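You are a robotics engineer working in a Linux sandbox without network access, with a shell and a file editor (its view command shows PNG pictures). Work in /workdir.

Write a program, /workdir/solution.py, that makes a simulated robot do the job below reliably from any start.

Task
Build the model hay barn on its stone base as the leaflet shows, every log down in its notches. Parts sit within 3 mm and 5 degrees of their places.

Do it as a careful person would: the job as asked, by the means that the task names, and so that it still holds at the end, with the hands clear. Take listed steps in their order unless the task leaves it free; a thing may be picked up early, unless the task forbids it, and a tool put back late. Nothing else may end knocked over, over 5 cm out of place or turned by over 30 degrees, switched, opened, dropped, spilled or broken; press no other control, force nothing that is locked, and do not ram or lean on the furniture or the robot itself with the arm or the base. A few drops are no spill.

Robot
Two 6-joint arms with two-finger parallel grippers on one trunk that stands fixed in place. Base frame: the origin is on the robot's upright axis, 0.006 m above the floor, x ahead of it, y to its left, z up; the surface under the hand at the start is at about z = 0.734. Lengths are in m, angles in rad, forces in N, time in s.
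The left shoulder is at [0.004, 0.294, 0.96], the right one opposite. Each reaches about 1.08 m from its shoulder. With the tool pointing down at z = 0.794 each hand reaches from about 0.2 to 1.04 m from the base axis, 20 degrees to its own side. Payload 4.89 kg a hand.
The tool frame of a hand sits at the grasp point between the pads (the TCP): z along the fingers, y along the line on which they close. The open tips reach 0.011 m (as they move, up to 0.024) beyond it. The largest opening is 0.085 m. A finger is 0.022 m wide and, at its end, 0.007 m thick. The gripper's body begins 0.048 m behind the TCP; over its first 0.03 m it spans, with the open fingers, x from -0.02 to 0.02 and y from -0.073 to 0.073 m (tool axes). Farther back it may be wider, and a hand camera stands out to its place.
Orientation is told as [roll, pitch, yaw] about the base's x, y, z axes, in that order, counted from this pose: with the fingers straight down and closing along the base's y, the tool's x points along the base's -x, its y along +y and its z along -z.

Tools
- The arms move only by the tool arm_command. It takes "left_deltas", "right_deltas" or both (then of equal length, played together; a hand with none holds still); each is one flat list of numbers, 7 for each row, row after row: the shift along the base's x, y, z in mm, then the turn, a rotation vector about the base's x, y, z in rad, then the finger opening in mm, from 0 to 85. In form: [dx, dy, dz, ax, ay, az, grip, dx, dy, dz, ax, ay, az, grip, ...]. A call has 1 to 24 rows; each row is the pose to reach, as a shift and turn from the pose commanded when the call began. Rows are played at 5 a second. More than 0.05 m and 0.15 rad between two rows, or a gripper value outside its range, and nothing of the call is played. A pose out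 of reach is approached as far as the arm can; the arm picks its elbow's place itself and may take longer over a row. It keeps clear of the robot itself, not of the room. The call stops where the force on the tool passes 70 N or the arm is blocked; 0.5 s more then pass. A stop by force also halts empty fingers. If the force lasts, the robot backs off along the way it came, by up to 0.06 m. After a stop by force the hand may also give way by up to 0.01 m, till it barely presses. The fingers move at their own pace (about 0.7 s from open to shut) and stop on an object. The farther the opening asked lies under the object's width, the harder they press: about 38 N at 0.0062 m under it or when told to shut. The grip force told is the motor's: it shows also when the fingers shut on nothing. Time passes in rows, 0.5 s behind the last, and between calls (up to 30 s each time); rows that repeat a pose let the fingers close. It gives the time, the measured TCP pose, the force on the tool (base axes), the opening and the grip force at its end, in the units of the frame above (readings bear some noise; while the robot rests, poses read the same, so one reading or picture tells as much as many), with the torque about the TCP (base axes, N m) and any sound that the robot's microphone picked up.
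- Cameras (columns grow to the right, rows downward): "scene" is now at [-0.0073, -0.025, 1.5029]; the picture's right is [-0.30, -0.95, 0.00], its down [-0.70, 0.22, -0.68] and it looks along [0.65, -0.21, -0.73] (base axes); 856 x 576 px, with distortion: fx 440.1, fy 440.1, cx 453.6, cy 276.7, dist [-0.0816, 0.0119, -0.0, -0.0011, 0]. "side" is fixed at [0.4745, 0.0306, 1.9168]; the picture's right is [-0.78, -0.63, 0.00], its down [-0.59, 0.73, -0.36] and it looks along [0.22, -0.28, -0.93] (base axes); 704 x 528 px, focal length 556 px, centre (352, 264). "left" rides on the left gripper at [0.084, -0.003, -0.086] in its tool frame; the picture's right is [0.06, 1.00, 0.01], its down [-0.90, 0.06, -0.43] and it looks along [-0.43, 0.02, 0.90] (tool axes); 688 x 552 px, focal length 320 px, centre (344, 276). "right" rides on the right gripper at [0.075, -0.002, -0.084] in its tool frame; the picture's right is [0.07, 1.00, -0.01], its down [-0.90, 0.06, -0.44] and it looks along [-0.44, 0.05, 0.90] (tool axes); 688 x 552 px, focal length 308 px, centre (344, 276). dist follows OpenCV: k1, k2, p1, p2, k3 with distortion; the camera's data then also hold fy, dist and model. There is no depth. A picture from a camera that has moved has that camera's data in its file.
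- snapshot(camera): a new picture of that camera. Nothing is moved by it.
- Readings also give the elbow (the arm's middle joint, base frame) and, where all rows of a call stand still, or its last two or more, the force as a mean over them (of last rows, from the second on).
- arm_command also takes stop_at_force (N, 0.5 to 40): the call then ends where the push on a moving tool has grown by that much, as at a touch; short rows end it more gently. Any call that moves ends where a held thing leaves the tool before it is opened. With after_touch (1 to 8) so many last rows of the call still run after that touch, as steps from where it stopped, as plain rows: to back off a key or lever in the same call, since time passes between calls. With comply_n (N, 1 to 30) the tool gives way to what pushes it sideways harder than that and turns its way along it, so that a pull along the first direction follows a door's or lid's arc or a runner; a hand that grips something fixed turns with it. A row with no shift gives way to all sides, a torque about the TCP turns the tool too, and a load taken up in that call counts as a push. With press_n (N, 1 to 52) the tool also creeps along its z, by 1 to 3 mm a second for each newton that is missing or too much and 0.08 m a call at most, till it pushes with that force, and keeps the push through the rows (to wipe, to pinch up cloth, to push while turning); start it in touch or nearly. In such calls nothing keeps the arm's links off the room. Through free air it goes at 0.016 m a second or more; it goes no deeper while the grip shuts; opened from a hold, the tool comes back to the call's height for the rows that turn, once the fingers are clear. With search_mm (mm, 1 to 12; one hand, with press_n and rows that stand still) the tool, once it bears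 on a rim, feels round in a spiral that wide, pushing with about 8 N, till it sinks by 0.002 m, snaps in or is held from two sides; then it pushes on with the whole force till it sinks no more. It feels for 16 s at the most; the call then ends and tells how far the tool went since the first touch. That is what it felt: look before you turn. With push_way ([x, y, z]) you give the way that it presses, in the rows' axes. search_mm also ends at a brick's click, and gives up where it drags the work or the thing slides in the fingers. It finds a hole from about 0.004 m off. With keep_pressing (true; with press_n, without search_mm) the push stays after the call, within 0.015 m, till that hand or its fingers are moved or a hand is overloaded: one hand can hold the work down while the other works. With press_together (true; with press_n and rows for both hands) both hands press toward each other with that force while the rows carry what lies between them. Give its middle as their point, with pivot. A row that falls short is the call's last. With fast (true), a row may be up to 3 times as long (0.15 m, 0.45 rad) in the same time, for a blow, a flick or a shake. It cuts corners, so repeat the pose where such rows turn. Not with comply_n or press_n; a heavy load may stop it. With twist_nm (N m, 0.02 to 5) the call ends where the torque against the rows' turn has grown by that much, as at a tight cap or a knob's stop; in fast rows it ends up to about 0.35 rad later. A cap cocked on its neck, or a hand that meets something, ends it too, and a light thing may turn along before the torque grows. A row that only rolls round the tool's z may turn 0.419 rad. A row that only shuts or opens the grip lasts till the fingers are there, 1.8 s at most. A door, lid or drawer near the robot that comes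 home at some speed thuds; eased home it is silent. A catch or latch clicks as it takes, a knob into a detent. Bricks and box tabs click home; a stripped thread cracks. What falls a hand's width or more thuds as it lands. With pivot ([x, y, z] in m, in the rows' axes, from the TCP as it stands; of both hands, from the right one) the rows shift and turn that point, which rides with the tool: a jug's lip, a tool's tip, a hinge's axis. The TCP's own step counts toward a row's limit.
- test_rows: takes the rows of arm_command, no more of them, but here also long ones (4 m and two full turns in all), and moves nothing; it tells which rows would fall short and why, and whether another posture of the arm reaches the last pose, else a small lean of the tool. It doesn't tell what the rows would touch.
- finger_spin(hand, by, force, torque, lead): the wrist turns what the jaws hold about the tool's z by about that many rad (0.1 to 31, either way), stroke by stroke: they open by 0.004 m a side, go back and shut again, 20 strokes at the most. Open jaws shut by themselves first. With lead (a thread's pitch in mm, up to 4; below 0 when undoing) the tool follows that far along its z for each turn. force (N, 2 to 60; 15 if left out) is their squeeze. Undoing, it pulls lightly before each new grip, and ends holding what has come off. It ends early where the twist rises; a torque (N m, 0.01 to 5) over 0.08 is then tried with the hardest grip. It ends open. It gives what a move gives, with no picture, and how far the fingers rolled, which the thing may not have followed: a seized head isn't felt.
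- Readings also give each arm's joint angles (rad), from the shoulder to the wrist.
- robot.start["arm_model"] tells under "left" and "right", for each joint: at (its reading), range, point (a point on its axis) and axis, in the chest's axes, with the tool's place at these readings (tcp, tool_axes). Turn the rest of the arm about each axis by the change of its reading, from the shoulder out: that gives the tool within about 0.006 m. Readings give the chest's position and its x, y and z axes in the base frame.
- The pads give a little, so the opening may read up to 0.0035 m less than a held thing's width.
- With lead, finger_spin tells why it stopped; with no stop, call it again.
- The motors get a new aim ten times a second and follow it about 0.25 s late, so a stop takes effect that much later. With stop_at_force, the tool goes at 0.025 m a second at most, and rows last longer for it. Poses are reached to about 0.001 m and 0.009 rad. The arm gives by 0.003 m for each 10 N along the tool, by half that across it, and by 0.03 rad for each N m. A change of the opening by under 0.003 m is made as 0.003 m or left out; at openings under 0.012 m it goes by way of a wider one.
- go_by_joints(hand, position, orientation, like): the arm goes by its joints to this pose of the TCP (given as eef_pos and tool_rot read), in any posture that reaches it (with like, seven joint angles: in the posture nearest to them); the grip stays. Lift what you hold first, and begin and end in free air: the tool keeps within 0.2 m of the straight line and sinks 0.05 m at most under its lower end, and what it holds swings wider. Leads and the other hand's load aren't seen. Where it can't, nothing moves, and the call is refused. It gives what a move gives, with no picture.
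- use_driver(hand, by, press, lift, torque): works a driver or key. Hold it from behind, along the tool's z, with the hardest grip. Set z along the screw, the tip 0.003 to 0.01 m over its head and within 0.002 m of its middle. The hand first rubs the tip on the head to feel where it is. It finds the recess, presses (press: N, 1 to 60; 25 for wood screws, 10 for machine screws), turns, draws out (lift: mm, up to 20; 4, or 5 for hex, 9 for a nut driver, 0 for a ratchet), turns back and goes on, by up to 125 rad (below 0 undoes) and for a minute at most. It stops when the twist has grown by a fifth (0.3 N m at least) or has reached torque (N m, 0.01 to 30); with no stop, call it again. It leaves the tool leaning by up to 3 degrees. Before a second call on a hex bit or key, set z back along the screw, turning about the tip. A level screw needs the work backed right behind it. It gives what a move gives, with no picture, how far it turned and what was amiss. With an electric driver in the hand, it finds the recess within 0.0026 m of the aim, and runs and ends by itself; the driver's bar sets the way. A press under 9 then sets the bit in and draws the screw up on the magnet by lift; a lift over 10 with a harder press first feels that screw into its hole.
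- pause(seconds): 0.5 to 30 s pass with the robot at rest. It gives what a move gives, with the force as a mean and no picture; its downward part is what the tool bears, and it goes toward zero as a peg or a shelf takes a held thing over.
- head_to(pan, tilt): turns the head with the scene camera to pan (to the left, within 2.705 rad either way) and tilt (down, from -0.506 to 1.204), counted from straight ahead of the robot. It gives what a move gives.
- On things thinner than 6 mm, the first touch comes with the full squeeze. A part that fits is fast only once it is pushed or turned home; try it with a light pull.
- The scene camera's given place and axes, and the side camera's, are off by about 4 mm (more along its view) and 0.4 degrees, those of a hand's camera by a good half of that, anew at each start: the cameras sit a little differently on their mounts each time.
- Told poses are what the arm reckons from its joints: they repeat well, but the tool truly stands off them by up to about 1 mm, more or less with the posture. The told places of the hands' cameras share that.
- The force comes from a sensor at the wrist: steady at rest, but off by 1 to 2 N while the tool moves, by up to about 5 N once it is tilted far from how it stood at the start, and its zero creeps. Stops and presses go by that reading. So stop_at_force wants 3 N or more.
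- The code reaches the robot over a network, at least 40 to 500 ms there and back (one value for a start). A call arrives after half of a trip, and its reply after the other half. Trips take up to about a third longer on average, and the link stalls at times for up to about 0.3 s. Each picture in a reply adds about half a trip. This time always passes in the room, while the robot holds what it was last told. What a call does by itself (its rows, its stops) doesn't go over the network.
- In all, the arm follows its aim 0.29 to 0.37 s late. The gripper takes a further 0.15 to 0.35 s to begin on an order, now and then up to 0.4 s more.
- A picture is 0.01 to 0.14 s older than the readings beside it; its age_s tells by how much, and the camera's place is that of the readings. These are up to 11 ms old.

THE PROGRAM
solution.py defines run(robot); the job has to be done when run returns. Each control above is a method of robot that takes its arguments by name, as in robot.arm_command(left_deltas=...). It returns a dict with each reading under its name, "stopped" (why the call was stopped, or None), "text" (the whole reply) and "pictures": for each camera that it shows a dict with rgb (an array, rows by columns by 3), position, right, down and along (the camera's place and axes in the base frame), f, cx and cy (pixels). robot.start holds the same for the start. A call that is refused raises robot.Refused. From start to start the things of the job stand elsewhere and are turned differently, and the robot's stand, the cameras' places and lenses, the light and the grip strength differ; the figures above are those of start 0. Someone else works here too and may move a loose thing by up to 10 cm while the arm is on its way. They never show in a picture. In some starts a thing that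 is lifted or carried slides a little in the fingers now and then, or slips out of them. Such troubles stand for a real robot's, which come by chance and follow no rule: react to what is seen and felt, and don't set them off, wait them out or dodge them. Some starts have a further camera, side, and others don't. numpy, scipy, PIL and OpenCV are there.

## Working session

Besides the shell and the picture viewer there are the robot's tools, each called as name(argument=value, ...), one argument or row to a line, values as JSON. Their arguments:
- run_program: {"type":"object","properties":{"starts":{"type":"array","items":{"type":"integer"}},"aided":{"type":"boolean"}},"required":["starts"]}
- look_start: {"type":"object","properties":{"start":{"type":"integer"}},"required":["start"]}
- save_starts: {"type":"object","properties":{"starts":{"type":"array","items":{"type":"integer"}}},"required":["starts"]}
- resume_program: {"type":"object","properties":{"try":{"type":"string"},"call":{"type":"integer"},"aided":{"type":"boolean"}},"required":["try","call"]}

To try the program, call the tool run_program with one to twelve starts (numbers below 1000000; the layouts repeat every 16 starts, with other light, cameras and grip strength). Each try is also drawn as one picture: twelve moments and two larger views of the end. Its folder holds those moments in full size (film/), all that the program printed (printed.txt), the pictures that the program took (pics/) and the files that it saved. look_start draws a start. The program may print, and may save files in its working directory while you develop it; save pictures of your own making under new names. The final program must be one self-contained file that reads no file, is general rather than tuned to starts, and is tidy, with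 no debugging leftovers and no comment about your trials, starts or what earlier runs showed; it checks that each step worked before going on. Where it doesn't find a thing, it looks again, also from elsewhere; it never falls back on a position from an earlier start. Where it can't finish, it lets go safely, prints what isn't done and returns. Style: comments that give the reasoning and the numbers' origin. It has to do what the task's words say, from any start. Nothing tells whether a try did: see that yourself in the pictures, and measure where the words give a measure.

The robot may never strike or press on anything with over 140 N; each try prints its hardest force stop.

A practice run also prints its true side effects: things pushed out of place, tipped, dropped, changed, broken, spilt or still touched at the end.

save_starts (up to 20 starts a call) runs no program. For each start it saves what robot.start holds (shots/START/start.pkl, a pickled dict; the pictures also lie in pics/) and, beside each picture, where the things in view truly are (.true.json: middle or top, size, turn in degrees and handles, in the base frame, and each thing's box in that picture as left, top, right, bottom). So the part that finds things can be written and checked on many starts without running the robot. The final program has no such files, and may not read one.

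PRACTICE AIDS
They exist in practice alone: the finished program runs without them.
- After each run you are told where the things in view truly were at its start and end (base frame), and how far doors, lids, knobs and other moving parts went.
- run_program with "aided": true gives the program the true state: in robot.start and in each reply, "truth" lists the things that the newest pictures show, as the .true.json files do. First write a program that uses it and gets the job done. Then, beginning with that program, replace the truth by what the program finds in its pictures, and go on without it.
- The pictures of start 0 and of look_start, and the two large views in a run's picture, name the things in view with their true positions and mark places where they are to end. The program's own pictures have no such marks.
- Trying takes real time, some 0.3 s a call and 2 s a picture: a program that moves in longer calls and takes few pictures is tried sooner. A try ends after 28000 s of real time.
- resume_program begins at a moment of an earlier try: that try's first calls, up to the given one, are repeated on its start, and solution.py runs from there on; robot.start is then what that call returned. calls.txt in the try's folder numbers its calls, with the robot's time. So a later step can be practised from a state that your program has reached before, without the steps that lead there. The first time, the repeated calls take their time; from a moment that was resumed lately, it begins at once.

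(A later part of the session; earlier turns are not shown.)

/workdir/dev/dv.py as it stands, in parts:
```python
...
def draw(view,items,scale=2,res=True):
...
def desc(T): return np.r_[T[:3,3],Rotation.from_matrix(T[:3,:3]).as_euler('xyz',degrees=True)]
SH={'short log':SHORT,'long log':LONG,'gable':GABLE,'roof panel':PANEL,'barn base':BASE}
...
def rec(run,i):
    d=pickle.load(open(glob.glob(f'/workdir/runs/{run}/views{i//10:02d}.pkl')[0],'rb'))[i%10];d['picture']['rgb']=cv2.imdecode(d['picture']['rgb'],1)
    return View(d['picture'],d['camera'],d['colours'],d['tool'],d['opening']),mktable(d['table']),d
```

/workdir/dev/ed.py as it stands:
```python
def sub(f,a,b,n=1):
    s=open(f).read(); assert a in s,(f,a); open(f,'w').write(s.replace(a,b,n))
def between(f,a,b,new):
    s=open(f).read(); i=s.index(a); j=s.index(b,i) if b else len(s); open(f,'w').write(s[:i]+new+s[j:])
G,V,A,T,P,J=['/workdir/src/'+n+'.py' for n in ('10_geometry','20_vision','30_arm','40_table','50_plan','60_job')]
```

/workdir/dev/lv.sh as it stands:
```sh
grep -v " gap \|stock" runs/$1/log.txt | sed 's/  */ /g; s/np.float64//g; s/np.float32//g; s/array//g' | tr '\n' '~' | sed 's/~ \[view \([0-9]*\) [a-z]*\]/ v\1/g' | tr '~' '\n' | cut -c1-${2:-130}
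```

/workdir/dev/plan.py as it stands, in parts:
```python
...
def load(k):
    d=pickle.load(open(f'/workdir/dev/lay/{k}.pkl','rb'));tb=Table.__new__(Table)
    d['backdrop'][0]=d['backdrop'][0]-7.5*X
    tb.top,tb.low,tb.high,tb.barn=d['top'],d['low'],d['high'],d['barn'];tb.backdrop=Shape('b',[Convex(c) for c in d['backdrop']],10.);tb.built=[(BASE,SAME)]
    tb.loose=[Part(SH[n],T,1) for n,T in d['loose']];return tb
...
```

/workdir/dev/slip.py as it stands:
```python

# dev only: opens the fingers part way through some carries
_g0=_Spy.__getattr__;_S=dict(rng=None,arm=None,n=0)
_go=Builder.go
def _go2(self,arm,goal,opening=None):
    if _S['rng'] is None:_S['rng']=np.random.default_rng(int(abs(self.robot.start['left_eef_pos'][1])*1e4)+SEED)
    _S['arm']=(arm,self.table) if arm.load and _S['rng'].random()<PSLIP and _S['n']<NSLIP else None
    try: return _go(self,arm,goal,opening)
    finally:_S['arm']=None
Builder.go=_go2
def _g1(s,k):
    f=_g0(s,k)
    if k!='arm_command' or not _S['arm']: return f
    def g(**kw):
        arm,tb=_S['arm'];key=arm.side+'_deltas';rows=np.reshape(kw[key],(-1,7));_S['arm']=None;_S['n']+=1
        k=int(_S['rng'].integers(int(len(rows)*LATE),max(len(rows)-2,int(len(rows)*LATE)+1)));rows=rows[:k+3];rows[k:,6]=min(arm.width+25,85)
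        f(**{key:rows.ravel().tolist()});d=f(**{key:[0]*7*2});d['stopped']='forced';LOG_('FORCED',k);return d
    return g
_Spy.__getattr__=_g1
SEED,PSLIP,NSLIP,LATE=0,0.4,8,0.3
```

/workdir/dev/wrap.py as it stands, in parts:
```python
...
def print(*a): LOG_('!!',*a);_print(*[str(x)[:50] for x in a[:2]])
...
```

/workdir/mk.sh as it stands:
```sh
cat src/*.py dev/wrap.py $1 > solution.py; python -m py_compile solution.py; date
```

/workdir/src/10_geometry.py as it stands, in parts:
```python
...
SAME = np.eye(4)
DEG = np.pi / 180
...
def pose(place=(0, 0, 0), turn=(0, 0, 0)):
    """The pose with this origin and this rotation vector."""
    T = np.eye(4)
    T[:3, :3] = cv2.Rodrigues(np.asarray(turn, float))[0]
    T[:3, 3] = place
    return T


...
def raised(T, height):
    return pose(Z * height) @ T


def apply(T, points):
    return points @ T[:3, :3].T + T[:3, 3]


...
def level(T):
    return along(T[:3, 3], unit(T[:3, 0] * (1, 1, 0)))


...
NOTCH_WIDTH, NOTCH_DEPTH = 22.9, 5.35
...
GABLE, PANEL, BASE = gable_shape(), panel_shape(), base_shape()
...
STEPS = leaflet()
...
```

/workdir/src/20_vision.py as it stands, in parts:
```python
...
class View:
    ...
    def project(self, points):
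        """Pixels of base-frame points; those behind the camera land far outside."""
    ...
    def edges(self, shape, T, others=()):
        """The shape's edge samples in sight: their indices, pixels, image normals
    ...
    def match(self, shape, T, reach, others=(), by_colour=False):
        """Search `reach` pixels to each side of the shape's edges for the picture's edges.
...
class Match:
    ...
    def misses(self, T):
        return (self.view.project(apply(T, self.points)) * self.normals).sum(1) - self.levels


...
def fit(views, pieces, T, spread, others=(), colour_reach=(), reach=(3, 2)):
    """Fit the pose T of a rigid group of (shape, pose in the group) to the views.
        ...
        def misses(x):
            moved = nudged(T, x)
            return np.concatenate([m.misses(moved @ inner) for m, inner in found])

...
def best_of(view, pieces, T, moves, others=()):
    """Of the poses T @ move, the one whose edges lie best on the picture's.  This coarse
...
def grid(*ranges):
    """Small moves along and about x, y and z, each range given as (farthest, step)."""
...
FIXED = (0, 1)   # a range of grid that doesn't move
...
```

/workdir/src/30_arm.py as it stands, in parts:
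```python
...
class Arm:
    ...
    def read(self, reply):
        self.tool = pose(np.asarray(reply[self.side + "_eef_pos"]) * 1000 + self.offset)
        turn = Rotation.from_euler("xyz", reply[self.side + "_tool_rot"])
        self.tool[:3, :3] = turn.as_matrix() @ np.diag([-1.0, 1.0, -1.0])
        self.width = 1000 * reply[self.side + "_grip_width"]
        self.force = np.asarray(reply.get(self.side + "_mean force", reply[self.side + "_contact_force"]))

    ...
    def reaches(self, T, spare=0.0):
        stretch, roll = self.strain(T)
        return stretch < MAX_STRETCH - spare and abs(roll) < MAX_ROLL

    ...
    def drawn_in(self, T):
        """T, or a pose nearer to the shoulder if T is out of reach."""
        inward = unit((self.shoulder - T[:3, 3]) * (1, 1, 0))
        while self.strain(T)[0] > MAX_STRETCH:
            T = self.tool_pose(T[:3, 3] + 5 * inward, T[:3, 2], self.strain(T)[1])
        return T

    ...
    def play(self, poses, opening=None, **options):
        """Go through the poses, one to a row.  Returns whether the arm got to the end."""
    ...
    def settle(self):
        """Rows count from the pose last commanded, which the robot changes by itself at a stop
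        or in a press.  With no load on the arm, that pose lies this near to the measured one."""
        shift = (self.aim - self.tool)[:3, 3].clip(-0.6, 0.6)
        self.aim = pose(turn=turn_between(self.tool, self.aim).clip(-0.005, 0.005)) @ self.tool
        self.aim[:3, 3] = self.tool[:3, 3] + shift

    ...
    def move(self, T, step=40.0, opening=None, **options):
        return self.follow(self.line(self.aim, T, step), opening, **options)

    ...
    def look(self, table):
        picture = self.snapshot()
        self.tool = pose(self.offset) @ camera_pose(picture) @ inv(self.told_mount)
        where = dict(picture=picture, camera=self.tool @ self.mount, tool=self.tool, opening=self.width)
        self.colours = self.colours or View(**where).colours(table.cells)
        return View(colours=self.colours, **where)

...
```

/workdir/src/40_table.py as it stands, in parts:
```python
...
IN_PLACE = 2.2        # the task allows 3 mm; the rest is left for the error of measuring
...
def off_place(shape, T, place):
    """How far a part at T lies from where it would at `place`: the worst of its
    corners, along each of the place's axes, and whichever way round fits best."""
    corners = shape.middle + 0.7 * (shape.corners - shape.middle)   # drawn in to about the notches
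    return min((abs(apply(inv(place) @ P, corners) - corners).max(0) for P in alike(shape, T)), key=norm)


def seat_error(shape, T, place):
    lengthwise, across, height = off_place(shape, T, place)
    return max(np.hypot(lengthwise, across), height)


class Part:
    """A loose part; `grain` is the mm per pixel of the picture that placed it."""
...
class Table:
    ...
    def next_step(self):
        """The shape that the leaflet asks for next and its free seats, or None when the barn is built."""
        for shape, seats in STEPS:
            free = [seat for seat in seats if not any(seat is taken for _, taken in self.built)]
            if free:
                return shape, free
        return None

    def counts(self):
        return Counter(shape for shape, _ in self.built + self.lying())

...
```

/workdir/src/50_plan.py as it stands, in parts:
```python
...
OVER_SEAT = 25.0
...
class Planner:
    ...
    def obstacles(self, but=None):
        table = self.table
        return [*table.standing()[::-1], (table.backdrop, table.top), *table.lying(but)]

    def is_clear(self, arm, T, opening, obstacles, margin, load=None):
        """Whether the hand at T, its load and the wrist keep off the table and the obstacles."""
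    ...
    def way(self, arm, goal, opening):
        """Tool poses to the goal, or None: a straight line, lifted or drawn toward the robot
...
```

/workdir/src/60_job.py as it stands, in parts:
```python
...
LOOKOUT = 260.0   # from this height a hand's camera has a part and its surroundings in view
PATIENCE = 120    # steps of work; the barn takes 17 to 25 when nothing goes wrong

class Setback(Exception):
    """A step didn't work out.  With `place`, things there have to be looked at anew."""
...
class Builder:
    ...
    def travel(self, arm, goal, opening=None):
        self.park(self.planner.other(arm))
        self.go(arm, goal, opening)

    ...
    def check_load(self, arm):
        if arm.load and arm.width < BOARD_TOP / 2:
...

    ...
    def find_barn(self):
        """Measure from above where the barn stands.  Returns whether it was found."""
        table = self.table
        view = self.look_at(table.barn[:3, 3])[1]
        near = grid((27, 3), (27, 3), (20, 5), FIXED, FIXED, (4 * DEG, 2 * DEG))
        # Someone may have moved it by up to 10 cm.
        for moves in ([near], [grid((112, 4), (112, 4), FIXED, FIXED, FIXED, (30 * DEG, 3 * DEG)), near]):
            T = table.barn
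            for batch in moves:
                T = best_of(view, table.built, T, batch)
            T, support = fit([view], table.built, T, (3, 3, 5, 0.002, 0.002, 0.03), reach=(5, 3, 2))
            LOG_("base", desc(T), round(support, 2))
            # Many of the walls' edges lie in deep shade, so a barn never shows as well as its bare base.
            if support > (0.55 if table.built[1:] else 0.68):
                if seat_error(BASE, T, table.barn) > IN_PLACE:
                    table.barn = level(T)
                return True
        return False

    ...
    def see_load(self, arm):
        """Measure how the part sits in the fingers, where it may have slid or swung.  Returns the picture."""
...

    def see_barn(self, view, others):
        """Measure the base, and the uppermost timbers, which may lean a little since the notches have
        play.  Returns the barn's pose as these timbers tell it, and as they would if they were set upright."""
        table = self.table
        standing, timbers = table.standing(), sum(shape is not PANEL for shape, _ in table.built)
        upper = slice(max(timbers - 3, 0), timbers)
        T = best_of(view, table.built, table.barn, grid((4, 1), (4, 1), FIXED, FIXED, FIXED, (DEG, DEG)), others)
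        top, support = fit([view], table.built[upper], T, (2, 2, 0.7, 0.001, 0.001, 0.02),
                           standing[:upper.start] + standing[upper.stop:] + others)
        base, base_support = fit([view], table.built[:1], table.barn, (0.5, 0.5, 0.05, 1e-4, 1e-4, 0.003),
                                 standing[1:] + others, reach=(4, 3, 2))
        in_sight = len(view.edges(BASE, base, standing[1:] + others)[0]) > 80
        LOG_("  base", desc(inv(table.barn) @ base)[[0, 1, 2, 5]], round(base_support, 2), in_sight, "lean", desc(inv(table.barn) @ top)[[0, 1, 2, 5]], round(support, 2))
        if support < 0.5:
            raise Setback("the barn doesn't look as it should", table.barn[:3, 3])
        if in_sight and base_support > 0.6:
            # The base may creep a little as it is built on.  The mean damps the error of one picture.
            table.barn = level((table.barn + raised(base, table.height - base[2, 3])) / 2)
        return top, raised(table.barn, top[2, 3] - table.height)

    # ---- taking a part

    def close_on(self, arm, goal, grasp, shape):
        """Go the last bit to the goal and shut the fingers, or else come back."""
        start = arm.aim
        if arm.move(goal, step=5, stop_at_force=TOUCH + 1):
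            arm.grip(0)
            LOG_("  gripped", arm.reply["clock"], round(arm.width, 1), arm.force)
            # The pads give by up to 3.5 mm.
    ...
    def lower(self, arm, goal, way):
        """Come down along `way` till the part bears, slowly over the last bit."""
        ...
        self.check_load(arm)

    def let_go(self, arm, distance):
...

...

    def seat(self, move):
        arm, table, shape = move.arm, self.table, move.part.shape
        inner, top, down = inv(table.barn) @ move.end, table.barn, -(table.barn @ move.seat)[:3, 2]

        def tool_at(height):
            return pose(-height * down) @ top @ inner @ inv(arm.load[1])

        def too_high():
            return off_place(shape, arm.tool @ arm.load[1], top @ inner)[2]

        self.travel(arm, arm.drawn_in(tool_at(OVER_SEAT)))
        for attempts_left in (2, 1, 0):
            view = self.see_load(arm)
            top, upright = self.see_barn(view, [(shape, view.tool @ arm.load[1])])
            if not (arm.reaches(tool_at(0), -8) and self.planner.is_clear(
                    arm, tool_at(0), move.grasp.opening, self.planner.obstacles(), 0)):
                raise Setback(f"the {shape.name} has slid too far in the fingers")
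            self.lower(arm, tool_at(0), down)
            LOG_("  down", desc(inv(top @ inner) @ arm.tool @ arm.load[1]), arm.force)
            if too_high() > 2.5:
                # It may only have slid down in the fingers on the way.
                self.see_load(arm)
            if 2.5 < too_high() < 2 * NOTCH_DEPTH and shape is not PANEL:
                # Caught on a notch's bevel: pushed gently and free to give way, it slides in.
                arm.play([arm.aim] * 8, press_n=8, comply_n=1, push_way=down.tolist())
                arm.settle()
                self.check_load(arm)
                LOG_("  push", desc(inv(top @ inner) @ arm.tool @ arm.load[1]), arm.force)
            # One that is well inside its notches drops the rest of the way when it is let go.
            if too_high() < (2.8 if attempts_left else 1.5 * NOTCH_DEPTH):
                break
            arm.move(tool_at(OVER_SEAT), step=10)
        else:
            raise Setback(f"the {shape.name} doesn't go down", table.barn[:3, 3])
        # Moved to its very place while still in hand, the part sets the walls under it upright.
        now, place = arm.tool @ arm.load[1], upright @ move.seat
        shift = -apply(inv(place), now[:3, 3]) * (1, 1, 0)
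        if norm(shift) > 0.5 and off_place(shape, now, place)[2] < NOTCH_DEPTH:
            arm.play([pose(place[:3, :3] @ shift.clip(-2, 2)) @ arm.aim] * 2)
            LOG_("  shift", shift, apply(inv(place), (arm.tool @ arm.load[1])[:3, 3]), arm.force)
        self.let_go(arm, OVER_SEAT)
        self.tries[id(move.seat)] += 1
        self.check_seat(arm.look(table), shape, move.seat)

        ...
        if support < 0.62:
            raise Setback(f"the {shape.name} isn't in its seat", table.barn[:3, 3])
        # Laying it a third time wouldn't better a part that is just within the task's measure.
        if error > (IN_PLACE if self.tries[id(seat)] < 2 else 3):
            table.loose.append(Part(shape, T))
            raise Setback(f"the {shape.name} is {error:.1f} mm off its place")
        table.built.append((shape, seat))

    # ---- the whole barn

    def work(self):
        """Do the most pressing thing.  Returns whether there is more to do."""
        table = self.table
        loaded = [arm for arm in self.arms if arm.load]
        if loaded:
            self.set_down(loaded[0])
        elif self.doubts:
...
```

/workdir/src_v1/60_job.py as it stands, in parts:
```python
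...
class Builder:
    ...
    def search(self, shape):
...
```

View /workdir/v/a.png

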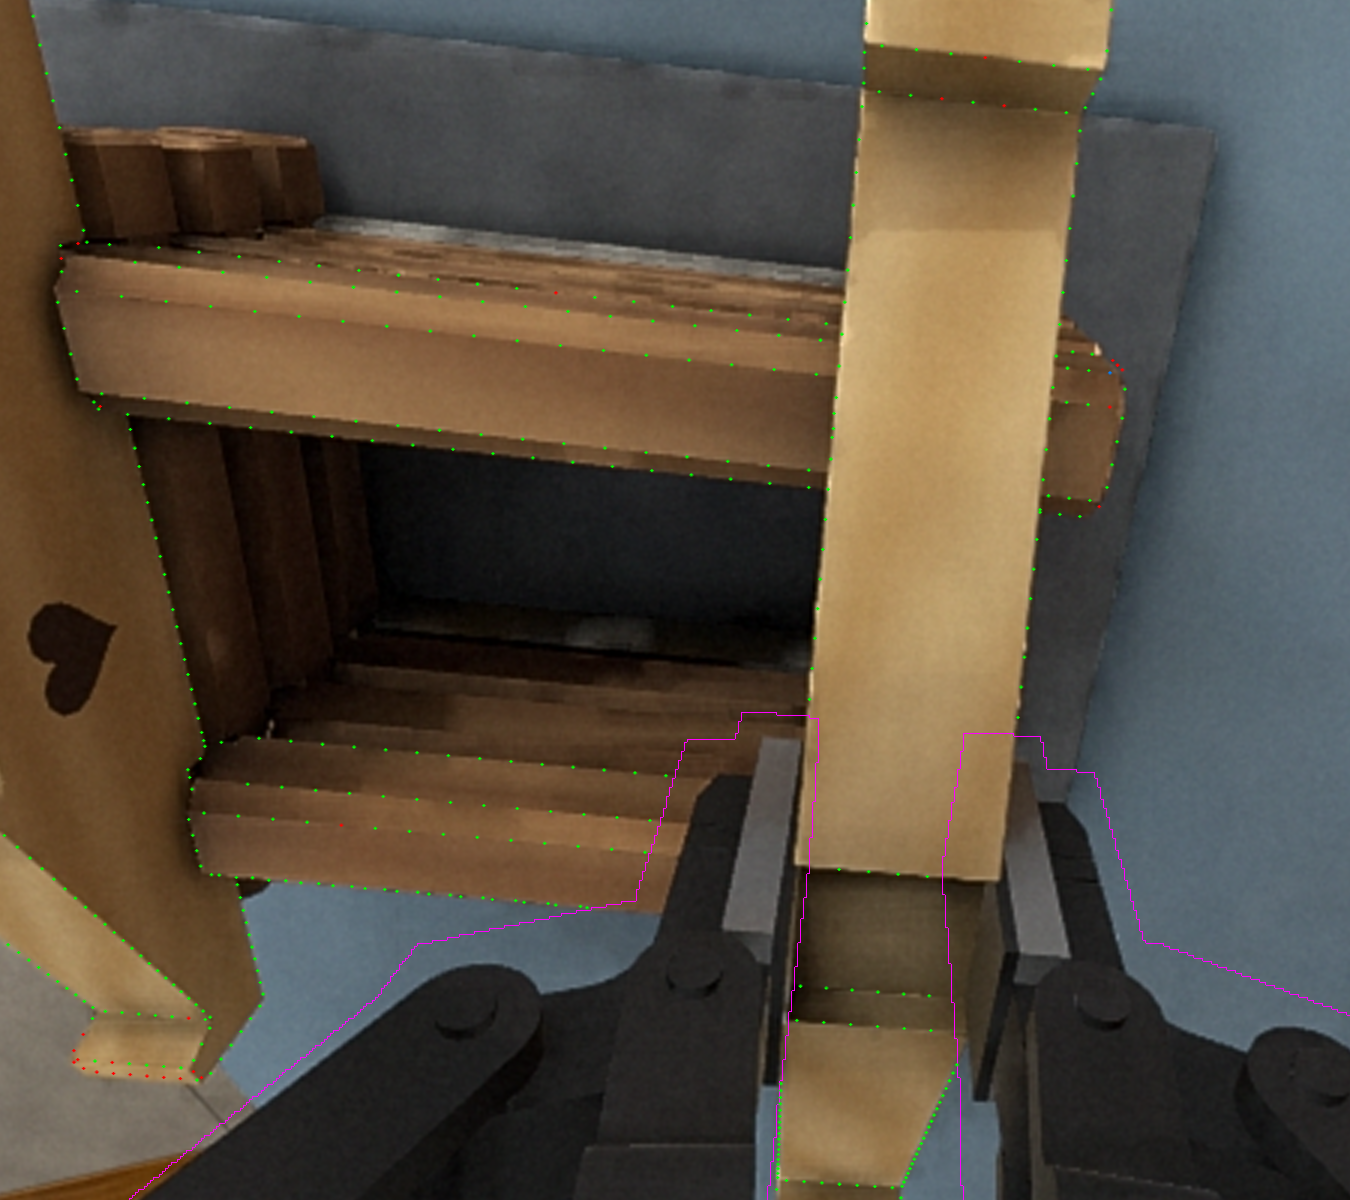

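```bash
cd /workdir && cat > /tmp/e.py <<'E'
exec(open('/workdir/dev/ed.py').read())
between(J,'    def see_barn(','    # ---- taking a part','''    def see_barn(self, view, others):
        """Measure the base, and the timbers that bear the next part.  The walls may lean a little, since
        the notches have play, so what is returned is the barn's pose as these timbers tell it."""
        table = self.table
        standing, bearers = table.standing(), table.bearers()
        T = best_of(view, table.built, table.barn, grid((4, 1), (4, 1), FIXED, FIXED, FIXED, (DEG, DEG)), others)
        top, support = fit([view], table.built[bearers], T, (2, 2, 0.25, 0.001, 0.001, 0.02),
                           standing[:bearers.start] + standing[bearers.stop:] + others)
        base, base_support = fit([view], table.built[:1], table.barn, (0.5, 0.5, 0.05, 1e-4, 1e-4, 0.003),
                                 standing[1:] + others, reach=(5, 3, 2))
        in_sight = len(view.edges(BASE, base, standing[1:] + others)[0]) > 80
        LOG_("  base", desc(inv(table.barn) @ base)[[0, 1, 2, 5]], round(base_support, 2), in_sight, "lean", desc(inv(table.barn) @ top)[[0, 1, 2, 5]], round(support, 2))
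        if support < 0.5:
            raise Setback("the barn doesn't look as it should", table.barn[:3, 3])
        if in_sight and base_support > 0.6:
            # The base may creep a little as it is built on.  The mean damps the error of one picture.
            table.barn = level((table.barn + raised(base, table.height - base[2, 3])) / 2)
        return top

''')
between(J,'    def seat(self, move):','    # ---- the whole barn','''    def seat(self, move):
        arm, table, shape = move.arm, self.table, move.part.shape
        inner, top, down = inv(table.barn) @ move.end, table.barn, -(table.barn @ move.seat)[:3, 2]

        def tool_at(height, aside=0 * X):
            return pose(-height * down) @ top @ inner @ pose(aside) @ inv(arm.load[1])

        def too_high():
            return off_place(shape, arm.tool @ arm.load[1], top @ inner)[2]

        self.travel(arm, arm.drawn_in(tool_at(OVER_SEAT)))
        # A notch takes a part from 1 mm off.  If that isn't enough, the aim is moved by as much.
        for aside in (0 * X, Y, -Y, X, -X):
            view = self.see_load(arm)
            top = self.see_barn(view, [(shape, view.tool @ arm.load[1])])
            if not (arm.reaches(tool_at(0), -8) and self.planner.is_clear(
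                    arm, tool_at(0), move.grasp.opening, self.planner.obstacles(), 0)):
                raise Setback(f"the {shape.name} has slid too far in the fingers")
            self.lower(arm, tool_at(0, aside), down)
            LOG_("  down", desc(inv(top @ inner) @ arm.tool @ arm.load[1]), arm.force)
            if too_high() > WELL_IN:
                # It may only have slid down in the fingers on the way.
                self.see_load(arm)
            if WELL_IN < too_high() < 2 * NOTCH_DEPTH and shape is not PANEL:
                # Caught on a notch's bevel: pushed gently and free to give way, it slides in.
                arm.play([arm.aim] * 8, press_n=8, comply_n=1, push_way=down.tolist())
                arm.settle()
                self.check_load(arm)
                LOG_("  push", desc(inv(top @ inner) @ arm.tool @ arm.load[1]), arm.force)
            if too_high() <= WELL_IN:
                break
            arm.move(tool_at(OVER_SEAT, aside), step=10)
        else:
            raise Setback(f"the {shape.name} doesn't go down", table.barn[:3, 3])
        # Moved to its very place while still in hand, the part sets the walls under it upright.
        now, place = arm.tool @ arm.load[1], table.barn @ move.seat
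        shift = -apply(inv(place), now[:3, 3]) * (1, 1, 0)
        if norm(shift) > 0.5 and off_place(shape, now, place)[2] < NOTCH_DEPTH:
            arm.play([pose(place[:3, :3] @ shift.clip(-2, 2)) @ arm.aim] * 2)
            LOG_("  shift", shift, apply(inv(place), (arm.tool @ arm.load[1])[:3, 3]), arm.force)
        self.let_go(arm, OVER_SEAT)
        self.tries[id(move.seat)] += 1
        self.check_seat(arm.look(table), shape, move.seat)

    def check_seat(self, view, shape, seat):
        """Count a part as built if the picture shows it in its seat, else as loose."""
        table = self.table
        top = self.see_barn(view, [(shape, table.barn @ seat)])
        T = best_of(view, [(shape, SAME)], top @ seat, grid((8, 1), (2, 1)), table.standing())
        T, support = fit([view], [(shape, SAME)], T, (2, 2, 3, 0.02, 0.04, 0.02), table.standing(), reach=(6, 3, 2))
        error = seat_error(shape, T, table.barn @ seat)
        LOG_("  done", desc(inv(table.barn @ seat) @ T), round(support, 2), round(error, 1))
        if support < 0.62:
            raise Setback(f"the {shape.name} isn't in its seat", table.barn[:3, 3])
        # Laying it a third time wouldn't better a part that is just within the task's measure.
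        if error > (IN_PLACE if self.tries[id(seat)] < 2 else 3):
            table.loose.append(Part(shape, T))
            raise Setback(f"the {shape.name} is {error:.1f} mm off its place")
        table.built.append((shape, seat))

''')
sub(J,'''PATIENCE =''','''WELL_IN = 2.7     # this near to its seat a part is past the notches' bevels, and drops home when let go
PATIENCE =''')
sub(J,'''                if seat_error(BASE, T, table.barn) > IN_PLACE:
''','''                # Anything less is the lean of the walls, or is better measured by see_barn.
                if seat_error(BASE, T, table.barn) > 4:
''')
sub(T,'''    def counts(self):''','''    def bearers(self):
        """The slice of `built` that the next part goes on: the course below, or the gables and the ridge log."""
        shape = self.next_step()[0]
        end = len(self.built) - (self.built[-1][0] is shape)
        return slice(max(end - (3 if shape is PANEL else 2), 0), end)

    def counts(self):''')
E
python /tmp/e.py; cat > dev/t24.py <<'E'
exec(open('/workdir/dev/dv.py').read())
import re
out=[]
def LOG_(*a): out.append(a)
for run in sys.argv[1:]:
    L=open(f'/workdir/runs/{run}/log.txt').read().split('\n');R=[]
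    for k,l in enumerate(L[:-3]):
        m=re.search(r'\[view (\d+)',l)
        if not m or not (L[k+1].startswith('  held') and L[k+2].startswith('  base')): continue
        v,tb,d=rec(run,int(m.group(1)));b=Builder.__new__(Builder);b.table=tb
        tb.built=[(BASE,SAME)]+[(sh,min((s for _,ss in STEPS for s in ss),key=lambda s:norm(s-T))) for sh,T in tb.built[1:]]
        b.see_barn(v,[(SH[d['load'][0]],v.tool@d['load'][1])]);old=np.array([float(x) for x in re.findall(r'-?\d+\.\d*',L[k+2])])
        dn=next(x for x in L[k:] if x.startswith('  down'));z=float(re.findall(r'-?\d+\.\d*',dn)[2])
        R.append('%s %+.1f%+.1f%+.1f %.2f %s'%(d['load'][0][0],*(out[-1][5]-old[5:9])[[0,1,3]],out[-1][6],'CAUGHT' if z>2.5 else ''))
    print(run,' | '.join(R))
E
export OMP_NUM_THREADS=1;(python dev/t24.py 015_start5 015_start6 > /tmp/a.txt 2>&1 & python dev/t24.py 015_start7 015_start10 > /tmp/b.txt 2>&1; wait; cat /tmp/a.txt /tmp/b.txt)
```

```text
015_start5 s -0.0-0.0+0.0 0.94  | s -0.2-0.0-0.1 0.95  | l +0.1+0.2+0.1 0.93  | l -0.0+0.4+0.0 0.95  | s +0.6+0.1-0.1 0.84 CAUGHT | s -0.0-0.0+0.0 0.96  | l -0.0-0.0-0.0 0.90  | l -0.2+0.1-0.0 0.91  | s +0.1-0.1+0.0 0.90  | s +0.0-0.0+0.0 0.88  | l +0.0+0.2+0.0 0.94 CAUGHT | l -0.0+0.4+0.1 0.84  | g -0.0-0.0-0.0 0.84  | g +0.1+0.0+0.1 0.94  | l +0.0+0.0-0.0 0.84  | r +0.0-0.1+0.0 0.94  | r -0.7+0.6-0.1 0.77 
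015_start6 s -0.0-0.0+0.0 0.89  | s +0.1+0.0-0.0 0.92  | l -0.0-0.1-0.1 0.92  | l -0.0+0.4+0.1 0.96  | s -0.1+0.0+0.1 0.81 CAUGHT | s +0.1-0.0+0.1 0.86 CAUGHT | l +0.1+0.0-0.1 0.91  | l -0.0+0.3-0.0 0.90  | s +0.7-0.0-0.0 0.86 CAUGHT | s +0.3-0.1-0.1 0.91  | l -0.0+0.2+0.1 0.86  | l -0.1-0.3+0.2 0.85  | g +0.1+0.0+0.0 0.88  | g -0.3-0.2+0.0 0.91  | l +0.0+0.3-0.1 0.88 CAUGHT | r -0.1-0.2+0.0 0.98  | r +0.0-0.2-0.0 0.88 
015_start7 s +0.0+0.0-0.0 0.93  | s -0.0+0.0+0.0 0.92  | l +0.0+0.1-0.0 0.89  | l -0.0-0.1+0.1 0.92  | s +0.5+0.1+0.1 0.84 CAUGHT | s +0.3-0.0+0.0 0.94  | l -0.0-0.1+0.1 0.90  | l +0.0+0.2-0.0 0.96  | s -0.0+0.0+0.0 0.88 CAUGHT | s +0.3+0.1+0.0 0.95 CAUGHT | l -0.0-0.2-0.0 0.88  | l -0.1+0.2-0.1 0.91  | g -0.1+0.1+0.0 0.87  | g -0.7+0.1+0.1 0.94 CAUGHT | g -0.8+0.1+0.0 0.94 CAUGHT | g -0.8+0.0+0.1 0.94 CAUGHT | g -0.4-0.2+0.1 0.96  | l +0.0-0.1+0.0 0.85  | r +0.0-0.0-0.0 0.89  | r +0.1-0.1+0.0 0.97 
015_start10 s +0.0+0.0+0.0 0.92  | s +0.2+0.1+0.1 0.95  | l +0.1+0.3+0.0 0.83 CAUGHT | l +0.2+0.1+0.0 0.84  | s -0.1+0.1+0.0 0.90  | s -0.5-0.1+0.1 0.95  | l +0.1+0.1-0.1 0.73  | l +0.1+0.1+0.0 0.98  | s -0.3+0.1-0.1 0.91  | s -0.5-0.0+0.1 0.94  | l +0.0+0.1-0.0 0.89 CAUGHT | l +0.0+0.0-0.2 0.99  | g +0.4+0.0-0.0 0.90  | g +0.3-0.1+0.0 0.95  | l +0.0+0.3-0.1 0.87  | r +0.0+0.0+0.0 0.89  | r +0.0-0.5+0.0 0.80 
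```

```bash
cd /workdir && sed -i 's/^SEED.*/SEED,PSLIP,NSLIP,LATE=0,0.33,9,0.45/' dev/slip.py && sh mk.sh dev/slip.py
```

```text
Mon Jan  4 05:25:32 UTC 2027
```

run_program(
  starts=[1,2,4,8],
)

```text
start 1: the program ran to its end; ended at 916 s after 425 calls; force stops 0; side effects: none; picture: runs/016_start1/film.png
truly, at the start (base frame, m): barn base middle [0.745, -0.024, 0.754], turned -88.0 degrees; short log middle [1.091, -0.401, 0.749], turned -32.0 degrees; short log middle [0.707, -0.503, 0.749], turned 13.0 degrees; long log middle [0.806, -0.308, 0.749], turned 8.0 degrees; long log middle [0.746, 0.166, 0.749], turned 9.0 degrees; short log middle [0.764, -0.187, 0.749], turned 171.0 degrees; short log middle [0.725, -0.253, 0.749], turned 177.0 degrees; long log middle [0.749, 0.243, 0.749], turned 5.0 degrees; long log middle [0.481, 0.287, 0.749], turned 4.0 degrees; short log middle [1.025, -0.28, 0.749], turned -152.0 degrees; short log middle [0.577, 0.079, 0.749], turned -116.0 degrees; long log middle [0.959, -0.461, 0.749], turned -59.0 degrees; long log middle [0.75, -0.418, 0.749], turned 179.0 degrees; long log middle [0.567, -0.407, 0.749], turned 41.0 degrees; gable middle [0.689, 0.452, 0.76], turned 162.0 degrees; roof panel middle [0.962, 0.356, 0.748], turned -30.0 degrees
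truly, at the end (base frame, m): barn base middle [0.745, -0.024, 0.754], turned -88.0 degrees; short log middle [0.744, 0.042, 0.815], turned 2.0 degrees; short log middle [0.744, 0.042, 0.793], turned 1.0 degrees; long log middle [0.79, -0.022, 0.804], turned 92.0 degrees; long log middle [0.701, -0.025, 0.781], turned -88.0 degrees; short log middle [0.747, -0.089, 0.77], turned -178.0 degrees; short log middle [0.748, -0.089, 0.793], turned -179.0 degrees; long log middle [0.789, -0.023, 0.781], turned -88.0 degrees; long log middle [0.702, -0.025, 0.804], turned -88.0 degrees; short log middle [0.748, -0.089, 0.815], turned -178.0 degrees; short log middle [0.743, 0.042, 0.77], turned -178.0 degrees; long log middle [0.746, -0.024, 0.872], turned 92.0 degrees; long log middle [0.79, -0.022, 0.827], turned -88.0 degrees; long log middle [0.702, -0.025, 0.827], turned 92.0 degrees; gable middle [0.748, -0.09, 0.849], turned -178.0 degrees; roof panel middle [0.692, -0.025, 0.865], turned -88.0 degrees
a long log slipped out
a short log slipped out
a short log slipped out
a long log slipped out
a gable slipped out
the fingers didn't get hold of the roof panel
The barn is built.

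start 2: the program ran to its end; ended at 1132 s after 580 calls; force stops 0; side effects: none; picture: runs/016_start2/film.png
truly, at the start (base frame, m): barn base middle [0.658, -0.166, 0.754], turned -2.0 degrees; short log middle [0.792, -0.573, 0.749], turned -32.0 degrees; short log middle [0.592, -0.366, 0.749], turned 18.0 degrees; long log middle [0.547, -0.479, 0.749], turned 165.0 degrees; long log middle [0.658, 0.109, 0.749], turned -176.0 degrees; short log middle [0.846, -0.666, 0.749], turned 178.0 degrees; short log middle [0.956, -0.53, 0.749], turned 13.0 degrees; long log middle [0.817, -0.434, 0.749], turned -152.0 degrees; long log middle [0.671, 0.158, 0.749], turned -171.0 degrees; short log middle [0.642, -0.667, 0.749], turned 83.0 degrees; short log middle [0.629, -0.558, 0.749], turned -20.0 degrees; long log middle [0.53, -0.611, 0.749], turned -72.0 degrees; long log middle [0.667, 0.051, 0.749], turned 10.0 degrees; long log middle [0.782, -0.018, 0.749], turned 4.0 degrees; gable middle [0.82, 0.216, 0.76], turned -90.0 degrees; roof panel middle [0.991, 0.185, 0.748], turned 161.0 degrees
truly, at the end (base frame, m): barn base middle [0.658, -0.166, 0.754], turned -2.0 degrees; short log middle [0.592, -0.164, 0.815], turned 88.0 degrees; short log middle [0.592, -0.164, 0.77], turned 88.0 degrees; long log middle [0.656, -0.211, 0.827], turned 178.0 degrees; long log middle [0.66, -0.122, 0.804], turned 178.0 degrees; short log middle [0.724, -0.169, 0.815], turned -92.0 degrees; short log middle [0.724, -0.169, 0.793], turned 88.0 degrees; long log middle [0.656, -0.21, 0.804], turned 178.0 degrees; long log middle [0.658, -0.167, 0.872], turned 178.0 degrees; short log middle [0.592, -0.164, 0.793], turned -92.0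 degrees; short log middle [0.724, -0.169, 0.77], turned -92.0 degrees; long log middle [0.659, -0.123, 0.827], turned -2.0 degrees; long log middle [0.657, -0.211, 0.781], turned -2.0 degrees; long log middle [0.66, -0.123, 0.781], turned -2.0 degrees; gable middle [0.723, -0.169, 0.849], turned -92.0 degrees; roof panel middle [0.66, -0.113, 0.865], turned 178.0 degrees
a short log slipped out
the short log can't be made out in the fingers
a short log slipped out
the short log can't be made out in the fingers
a short log slipped out
a short log slipped out
a long log slipped out
a short log slipped out
the short log can't be made out in the fingers
a long log slipped out
a long log slipped out
the gable can't be made out in the fingers
the gable can't be made out in the fingers
the gable can't be made out in the fingers
the gable can't be made out in the fingers
a gable slipped out
the gable can't be made out in the fingers
The barn is built.

start 4: the program ran to its end; ended at 1380 s after 588 calls; force stops 0; side effects: none; picture: runs/016_start4/film.png
truly, at the start (base frame, m): barn base middle [0.699, -0.225, 0.749], turned 12.0 degrees; short log middle [0.539, -0.451, 0.744], turned 72.0 degrees; short log middle [0.745, -0.762, 0.744], turned -20.0 degrees; long log middle [0.758, -0.493, 0.744], turned 0.0 degrees; long log middle [0.738, 0.006, 0.744], turned 7.0 degrees; short log middle [0.883, -0.612, 0.744], turned 8.0 degrees; short log middle [0.904, -0.548, 0.744], turned 10.0 degrees; long log middle [0.892, -0.408, 0.744], turned -17.0 degrees; long log middle [0.655, -0.637, 0.744], turned 11.0 degrees; short log middle [1.014, -0.697, 0.744], turned 105.0 degrees; short log middle [0.707, -0.56, 0.744], turned 8.0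 degrees; long log middle [0.764, 0.058, 0.744], turned 0.0 degrees; long log middle [0.772, 0.102, 0.744], turned -4.0 degrees; long log middle [0.82, -0.042, 0.744], turned 4.0 degrees; gable middle [0.798, 0.212, 0.755], turned -8.0 degrees; roof panel middle [1.012, 0.096, 0.743], turned -26.0 degrees
truly, at the end (base frame, m): barn base middle [0.699, -0.225, 0.749], turned 12.0 degrees; short log middle [0.635, -0.237, 0.811], turned 101.0 degrees; short log middle [0.635, -0.238, 0.788], turned -78.0 degrees; long log middle [0.708, -0.267, 0.8], turned 11.0 degrees; long log middle [0.691, -0.181, 0.8], turned 12.0 degrees; short log middle [0.764, -0.211, 0.788], turned -78.0 degrees; short log middle [0.764, -0.211, 0.766], turned -78.0 degrees; long log middle [0.709, -0.267, 0.777], turned 12.0 degrees; long log middle [0.708, -0.267, 0.822], turned 11.0 degrees; short log middle [0.764, -0.211, 0.811], turned 101.0 degrees; short log middle [0.635, -0.238, 0.766], turned -78.0 degrees; long log middle [0.692, -0.181, 0.822], turned 11.0 degrees; long log middle [0.7, -0.225, 0.867], turned -169.0 degrees; long log middle [0.69, -0.182, 0.777], turned 12.0 degrees; gable middle [0.635, -0.237, 0.845], turned -79.0 degrees; roof panel middle [0.688, -0.172, 0.861], turned 11.0 degrees
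a short log slipped out
a short log slipped out
a long log slipped out
a long log slipped out
a long log slipped out
a roof panel slipped out
a roof panel slipped out
a roof panel slipped out
The barn is built.

start 8: the program ran to its end; ended at 1109 s after 507 calls; force stops 0; side effects: none; picture: runs/016_start8/film.png
truly, at the start (base frame, m): barn base middle [0.7, -0.203, 0.754], turned -154.0 degrees; short log middle [0.964, -0.623, 0.749], turned -147.0 degrees; short log middle [0.932, -0.492, 0.749], turned 168.0 degrees; long log middle [0.594, -0.667, 0.749], turned -179.0 degrees; long log middle [0.722, -0.414, 0.749], turned 14.0 degrees; short log middle [0.604, -0.606, 0.749], turned 175.0 degrees; short log middle [0.67, 0.035, 0.749], turned 1.0 degrees; long log middle [0.826, -0.338, 0.749], turned -2.0 degrees; long log middle [0.651, 0.141, 0.749], turned 3.0 degrees; short log middle [0.753, -0.497, 0.749], turned -172.0 degrees; short log middle [0.673, -0.559, 0.749], turned -16.0 degrees; long log middle [0.767, -0.67, 0.749], turned 60.0 degrees; long log middle [0.67, 0.089, 0.749], turned -175.0 degrees; long log middle [0.727, -0.045, 0.749], turned 9.0 degrees; gable middle [0.73, 0.331, 0.76], turned -167.0 degrees; roof panel middle [1.022, 0.129, 0.748], turned -162.0 degrees
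truly, at the end (base frame, m): barn base middle [0.7, -0.203, 0.754], turned -154.0 degrees; short log middle [0.76, -0.174, 0.816], turned 115.0 degrees; short log middle [0.76, -0.175, 0.793], turned 115.0 degrees; long log middle [0.719, -0.243, 0.804], turned -155.0 degrees; long log middle [0.719, -0.243, 0.827], turned -154.0 degrees; short log middle [0.641, -0.231, 0.816], turned 115.0 degrees; short log middle [0.64, -0.231, 0.77], turned -65.0 degrees; long log middle [0.719, -0.243, 0.782], turned 25.0 degrees; long log middle [0.682, -0.163, 0.827], turned 26.0 degrees; short log middle [0.76, -0.175, 0.77], turned 115.0 degrees; short log middle [0.64, -0.231, 0.793], turned -65.0 degrees; long log middle [0.7, -0.203, 0.872], turned -155.0 degrees; long log middle [0.682, -0.163, 0.804], turned -155.0 degrees; long log middle [0.681, -0.163, 0.782], turned 25.0 degrees; gable middle [0.641, -0.232, 0.85], turned 115.0 degrees; roof panel middle [0.677, -0.155, 0.866], turned -154.0 degrees
a short log slipped out
a long log slipped out
a long log slipped out
the long log can't be made out in the fingers
a long log slipped out
a long log slipped out
the fingers didn't get hold of the long log
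the long log can't be made out in the fingers
a gable slipped out
the long log can't be made out in the fingers
the roof panel can't be made out in the fingers
The barn is built.
```

```bash
cd /workdir; for s in 2 8; do echo == $s; sh dev/lv.sh 016_start$s 110 | grep -B5 "made out" | grep -v "pick \|^--" ; done
```

```text
== 2
short log right (0, 0, -16, 10) [ 718. -247.] table 165.9 v32
 gripped 182.8 22.8 [-1.9 -0.4 3.9] v33
 held [10.8 2. -9.1 0.2 -3.9 -1.3] 0.55 22.8
 held [-1.5 -1.2 0.6 -6.7 0.7 -1.8] 0.31 22.8
!! the short log can't be made out in the fingers v34
short log right (0, 18, -24, 0) [ 716. -197.] table 231.8 v43
 gripped 246.9 22.1 [-0.9 -0.8 3.9] v44
 held [ 2.4 0.4 -1.5 0.1 -1.2 0.1] 0.47 22.1
 held [-0.2 0. 0.2 -1.8 -0. -1.4] 0.46 22.1
!! the short log can't be made out in the fingers v45
short log left (0, 0, 0, 0) [596. 17.] seat 577.4 v101
 gripped 594.1 22.1 [-0.3 -0.3 -0. ] v102
 held [-0.3 0.1 -1.4 -0.2 -0.6 0.2] 0.65 22.1
 held [-0.2 -0.1 -1.4 -0.7 -0.7 0.2] 0.65 22.1
!! the short log can't be made out in the fingers v103
gable right (0, 0, 0, 0) [550. 243.] seat 737.0 v127
 gripped 748.9 22.1 [-1.6 0.2 1.1] v128
 held [ 6.1 0.5 -5.6 0.3 -1.9 0.3] 0.54 22.1
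 held [ 0. 3.2 -0.2 6.4 -0.4 -0. ] 0.52 22.1
!! the gable can't be made out in the fingers v129
gable right (0, 0, 0, 0) [559. 221.] seat 766.3 v131
 gripped 775.7 22.1 [-1.1 0.6 1.4] v132
 held [ 0. 0.3 -1.9 -0.1 -0.4 0.5] 0.51 22.1
 held [ 0.2 3.3 -0.1 7. 0. 0.1] 0.45 22.1
!! the gable can't be made out in the fingers v133
gable right (0, 0, 0, 0) [560. 181.] seat 792.9 v135
 gripped 803.1 22.1 [-1.2 -0.1 1.5] v136
 held [ 0.1 0.5 -1.7 0.2 -0.3 0.4] 0.49 22.1
 held [ 0.1 0.6 -1.7 0.4 -0.3 0.4] 0.47 22.1
!! the gable can't be made out in the fingers v137
gable right (0, 0, 0, 0) [561. 142.] seat 820.3 v139
 gripped 830.6 22.1 [-0.8 -0.1 0.8] v140
 held [ 4.1 0.9 -3.2 0.4 -0.5 0.2] 0.59 22.1
 held [ 0.2 3. -0.1 5.7 0. 0. ] 0.53 22.1
!! the gable can't be made out in the fingers
gable right (0, 0, 0, 0) [558. 112.] seat 843.5 v146
 gripped 873.6 22.1 [-0.6 -0.1 0.9] v147
 held [ 6.2 0.5 -5.2 0.5 -1.6 0.3] 0.6 22.1
 held [-0. 3. 0.3 5.4 0. -0. ] 0.57 22.1
!! the gable can't be made out in the fingers v148
== 8
long log right (0, 84, 40, -18) [ 720. -288.] table 415.0 v68
 gripped 435.6 23.2 [ 1.6 -0.6 3.1] v69
 held [-0.9 -2.7 -6. -1.3 4.1 -1.9] 0.63 22.7
 held [-1. -2.8 -6.3 -1.6 4.3 -2. ] 0.63 22.7
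!! the long log can't be made out in the fingers v70
long log right (0, 84, 24, 18) [ 735. -332.] table 733.4 v113
 gripped 748.0 22.7 [0.1 1.4 1.1] v114
 held [ 1.3 0.6 -2.7 0.1 -1.8 -0.4] 0.37 22.7
 held [ 2.1 1.6 -3.4 1.5 -13.2 -4.4] 0.48 22.7
!! the long log can't be made out in the fingers v115
long log right (0, 20, 16, 18) [ 706. -320.] table 889.2 v138
 gripped 943.8 23.2 [-0.5 1.5 2.2] v139
 held [ 0.5 -0.1 0. -0.1 1.1 0.5] 0.57 23.2
 held [ 0.5 -0.1 0. -0.2 1.1 0.5] 0.56 23.2
!! the long log can't be made out in the fingers v140
roof panel left (0, -14, -32, 0) [1029. 132.] seat 929.9 v153
 gripped 1047.9 12.0 [-1.5 -0.3 -0.5] v154
 held [-7.2 0.1 1.4 -0.1 -0.7 0.1] 0.57 12.0
 held [-7.1 0.2 1.1 0.1 -0.7 0.1] 0.56 12.0
!! the roof panel can't be made out in the fingers v155
```

```bash
cd /workdir && for s in 1 8; do echo == $s; sh dev/lv.sh 016_start$s 250 | grep -B5 -A4 "get hold" ; done; grep -c "hand over" runs/016*/log.txt
```

```text
== 1
 shift [0.6 2.2 0. ] [-0.2 -0.4 -0.1] [ 2.2 -0.6 0. ] v124
 base [ 0. 0.2 -0. -0. ] 0.88 True lean [-0.5 -0.8 0.6 0.1] 0.89
 done [ 0.2 -0.9 -0.6 -0.4 -0.1 0.1] 0.9 1.1
roof panel left (0, -14, 32, 0) [913. -17.] seat 828.9 v125
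 pick False True [ 0.9 2.5 0.1 -0.1 0. -0.3] [0.87]
!! the fingers didn't get hold of the roof panel v126 v127 v128 v129 v130
 stray 10273 0.48 [('roof panel', ([912.4, 64.6, 735.4, 0.2, 0.1, -81.4]), 0.8)]
studied [911.8 -21.6 770.6] 1 17 []
roof panel left (0, -14, -32, 0) [912. 65.] seat 849.9 v131
 pick False True [ 2.6 -1.7 0.5 -0.1 0. -0.3] [0.94]
== 8
 stray 2581 1.07 [('long log', ([ 706.3, -319.8, 736.4, -0.9, -1.1, 25.7]), 0.82)]
studied [ 686.7 -190.3 854. ] 10 8 []
long log left (0, 0, 0, -10) [652. 143.] table 209.6 v90
 pick False True [-0.2 -2. 1.4 -0.1 -0.1 0.3] [0.6, 0.48, 0.75, 0.59]
 gripped 585.5 0.0 [-0.1 -0.3 1. ]
!! the fingers didn't get hold of the long log v91 v92 v93 v94 v95
 stray 3528 0.92 [('long log', ([671.8, 203.5, 738.6, 1. , -0.1, 2.4]), 0.87)]
studied [651.6 142.9 768.2] 10 8 []
long log right (0, 0, 0, 0) [670. 88.] seat 572.9 v96
 pick False True [-0.2 0.6 1.3 0.1 -0. -0.2] [0.72, 0.63, 0.88, 0.79]
runs/016_start1/log.txt:0
runs/016_start2/log.txt:1
runs/016_start4/log.txt:4
runs/016_start8/log.txt:0
```

```bash
cd /workdir && cat > dev/t25.py <<'E'
exec(open('/workdir/dev/dv.py').read())
ims=[]
class FA:
    def look(s,t): return s.v
    def grip(s,o): pass
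for a in sys.argv[1:]:
    run,i=a.split(':');v,tb,d=rec(run,int(i));b=Builder.__new__(Builder);b.table=tb;arm=FA();arm.v=v;arm.width=d['opening'];arm.load=SH[d['load'][0]],d['load'][1]
    print(a)
    try: b.see_load(arm)
    except Setback as e: print(e)
    im=cv2.resize(draw(v,[(arm.load[0],v.tool@arm.load[1])],3)[:,500:1564],(532,828),interpolation=cv2.INTER_AREA)
    m=v.match(arm.load[0],v.tool@arm.load[1],2);T=v.tool@arm.load[1]
    for q,e,w in zip(v.project(apply(T,m.points)),m.misses(T),m.weight): cv2.circle(im,(int((q[0]+.5)*1.5-250),int((q[1]+.5)*1.5)),1,(255,128,0) if w<.1 else (0,255,0) if abs(e)<.9 else (0,0,255),-1)
    cv2.putText(im,a,(5,20),0,.6,(0,255,255),2);ims.append(im)
ims+=[0*ims[0]]*(-len(ims)%3)
cv2.imwrite('v/a.png',np.vstack([np.hstack(ims[i:i+3]) for i in range(0,len(ims),3)]))
E
export OMP_NUM_THREADS=1; python dev/t25.py 016_start2:33 016_start2:102 016_start2:136 016_start8:69 016_start8:139 016_start8:154 >/dev/null; grep -h "calibrated" runs/016_*/log.txt | sed 's/  */ /g'
```

```text
calibrated left 6 [0.2 0.3 0.3] [-0.1 0. ] [1. 1.5] 0.29
calibrated right 6 [-0.1 -0.2 0. ] [0. 0.1] [ 0.7 -1.2] 0.33
calibrated left 6 [ 1. -0.8 -1. ] [0.7 0.2] [-0.5 1. ] 0.32
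calibrated right 6 [ 0.6 -1. -0.3] [-0. 1.1] [-0.9 1.2] 0.33
calibrated left 6 [ 0.5 0.6 -0.4] [ 0.4 -0.3] [-0.2 0.1] 0.31
calibrated right 6 [0.2 0.2 0.7] [ 0. -0.1] [-0.3 -0.5] 0.29
calibrated left 6 [-1.9 0.1 -1.9] [ 0.4 -0.1] [0.4 2.3] 0.35
calibrated right 6 [-0.1 -0.1 -0.5] [-0. 0.3] [1.5 0.6] 0.37
```

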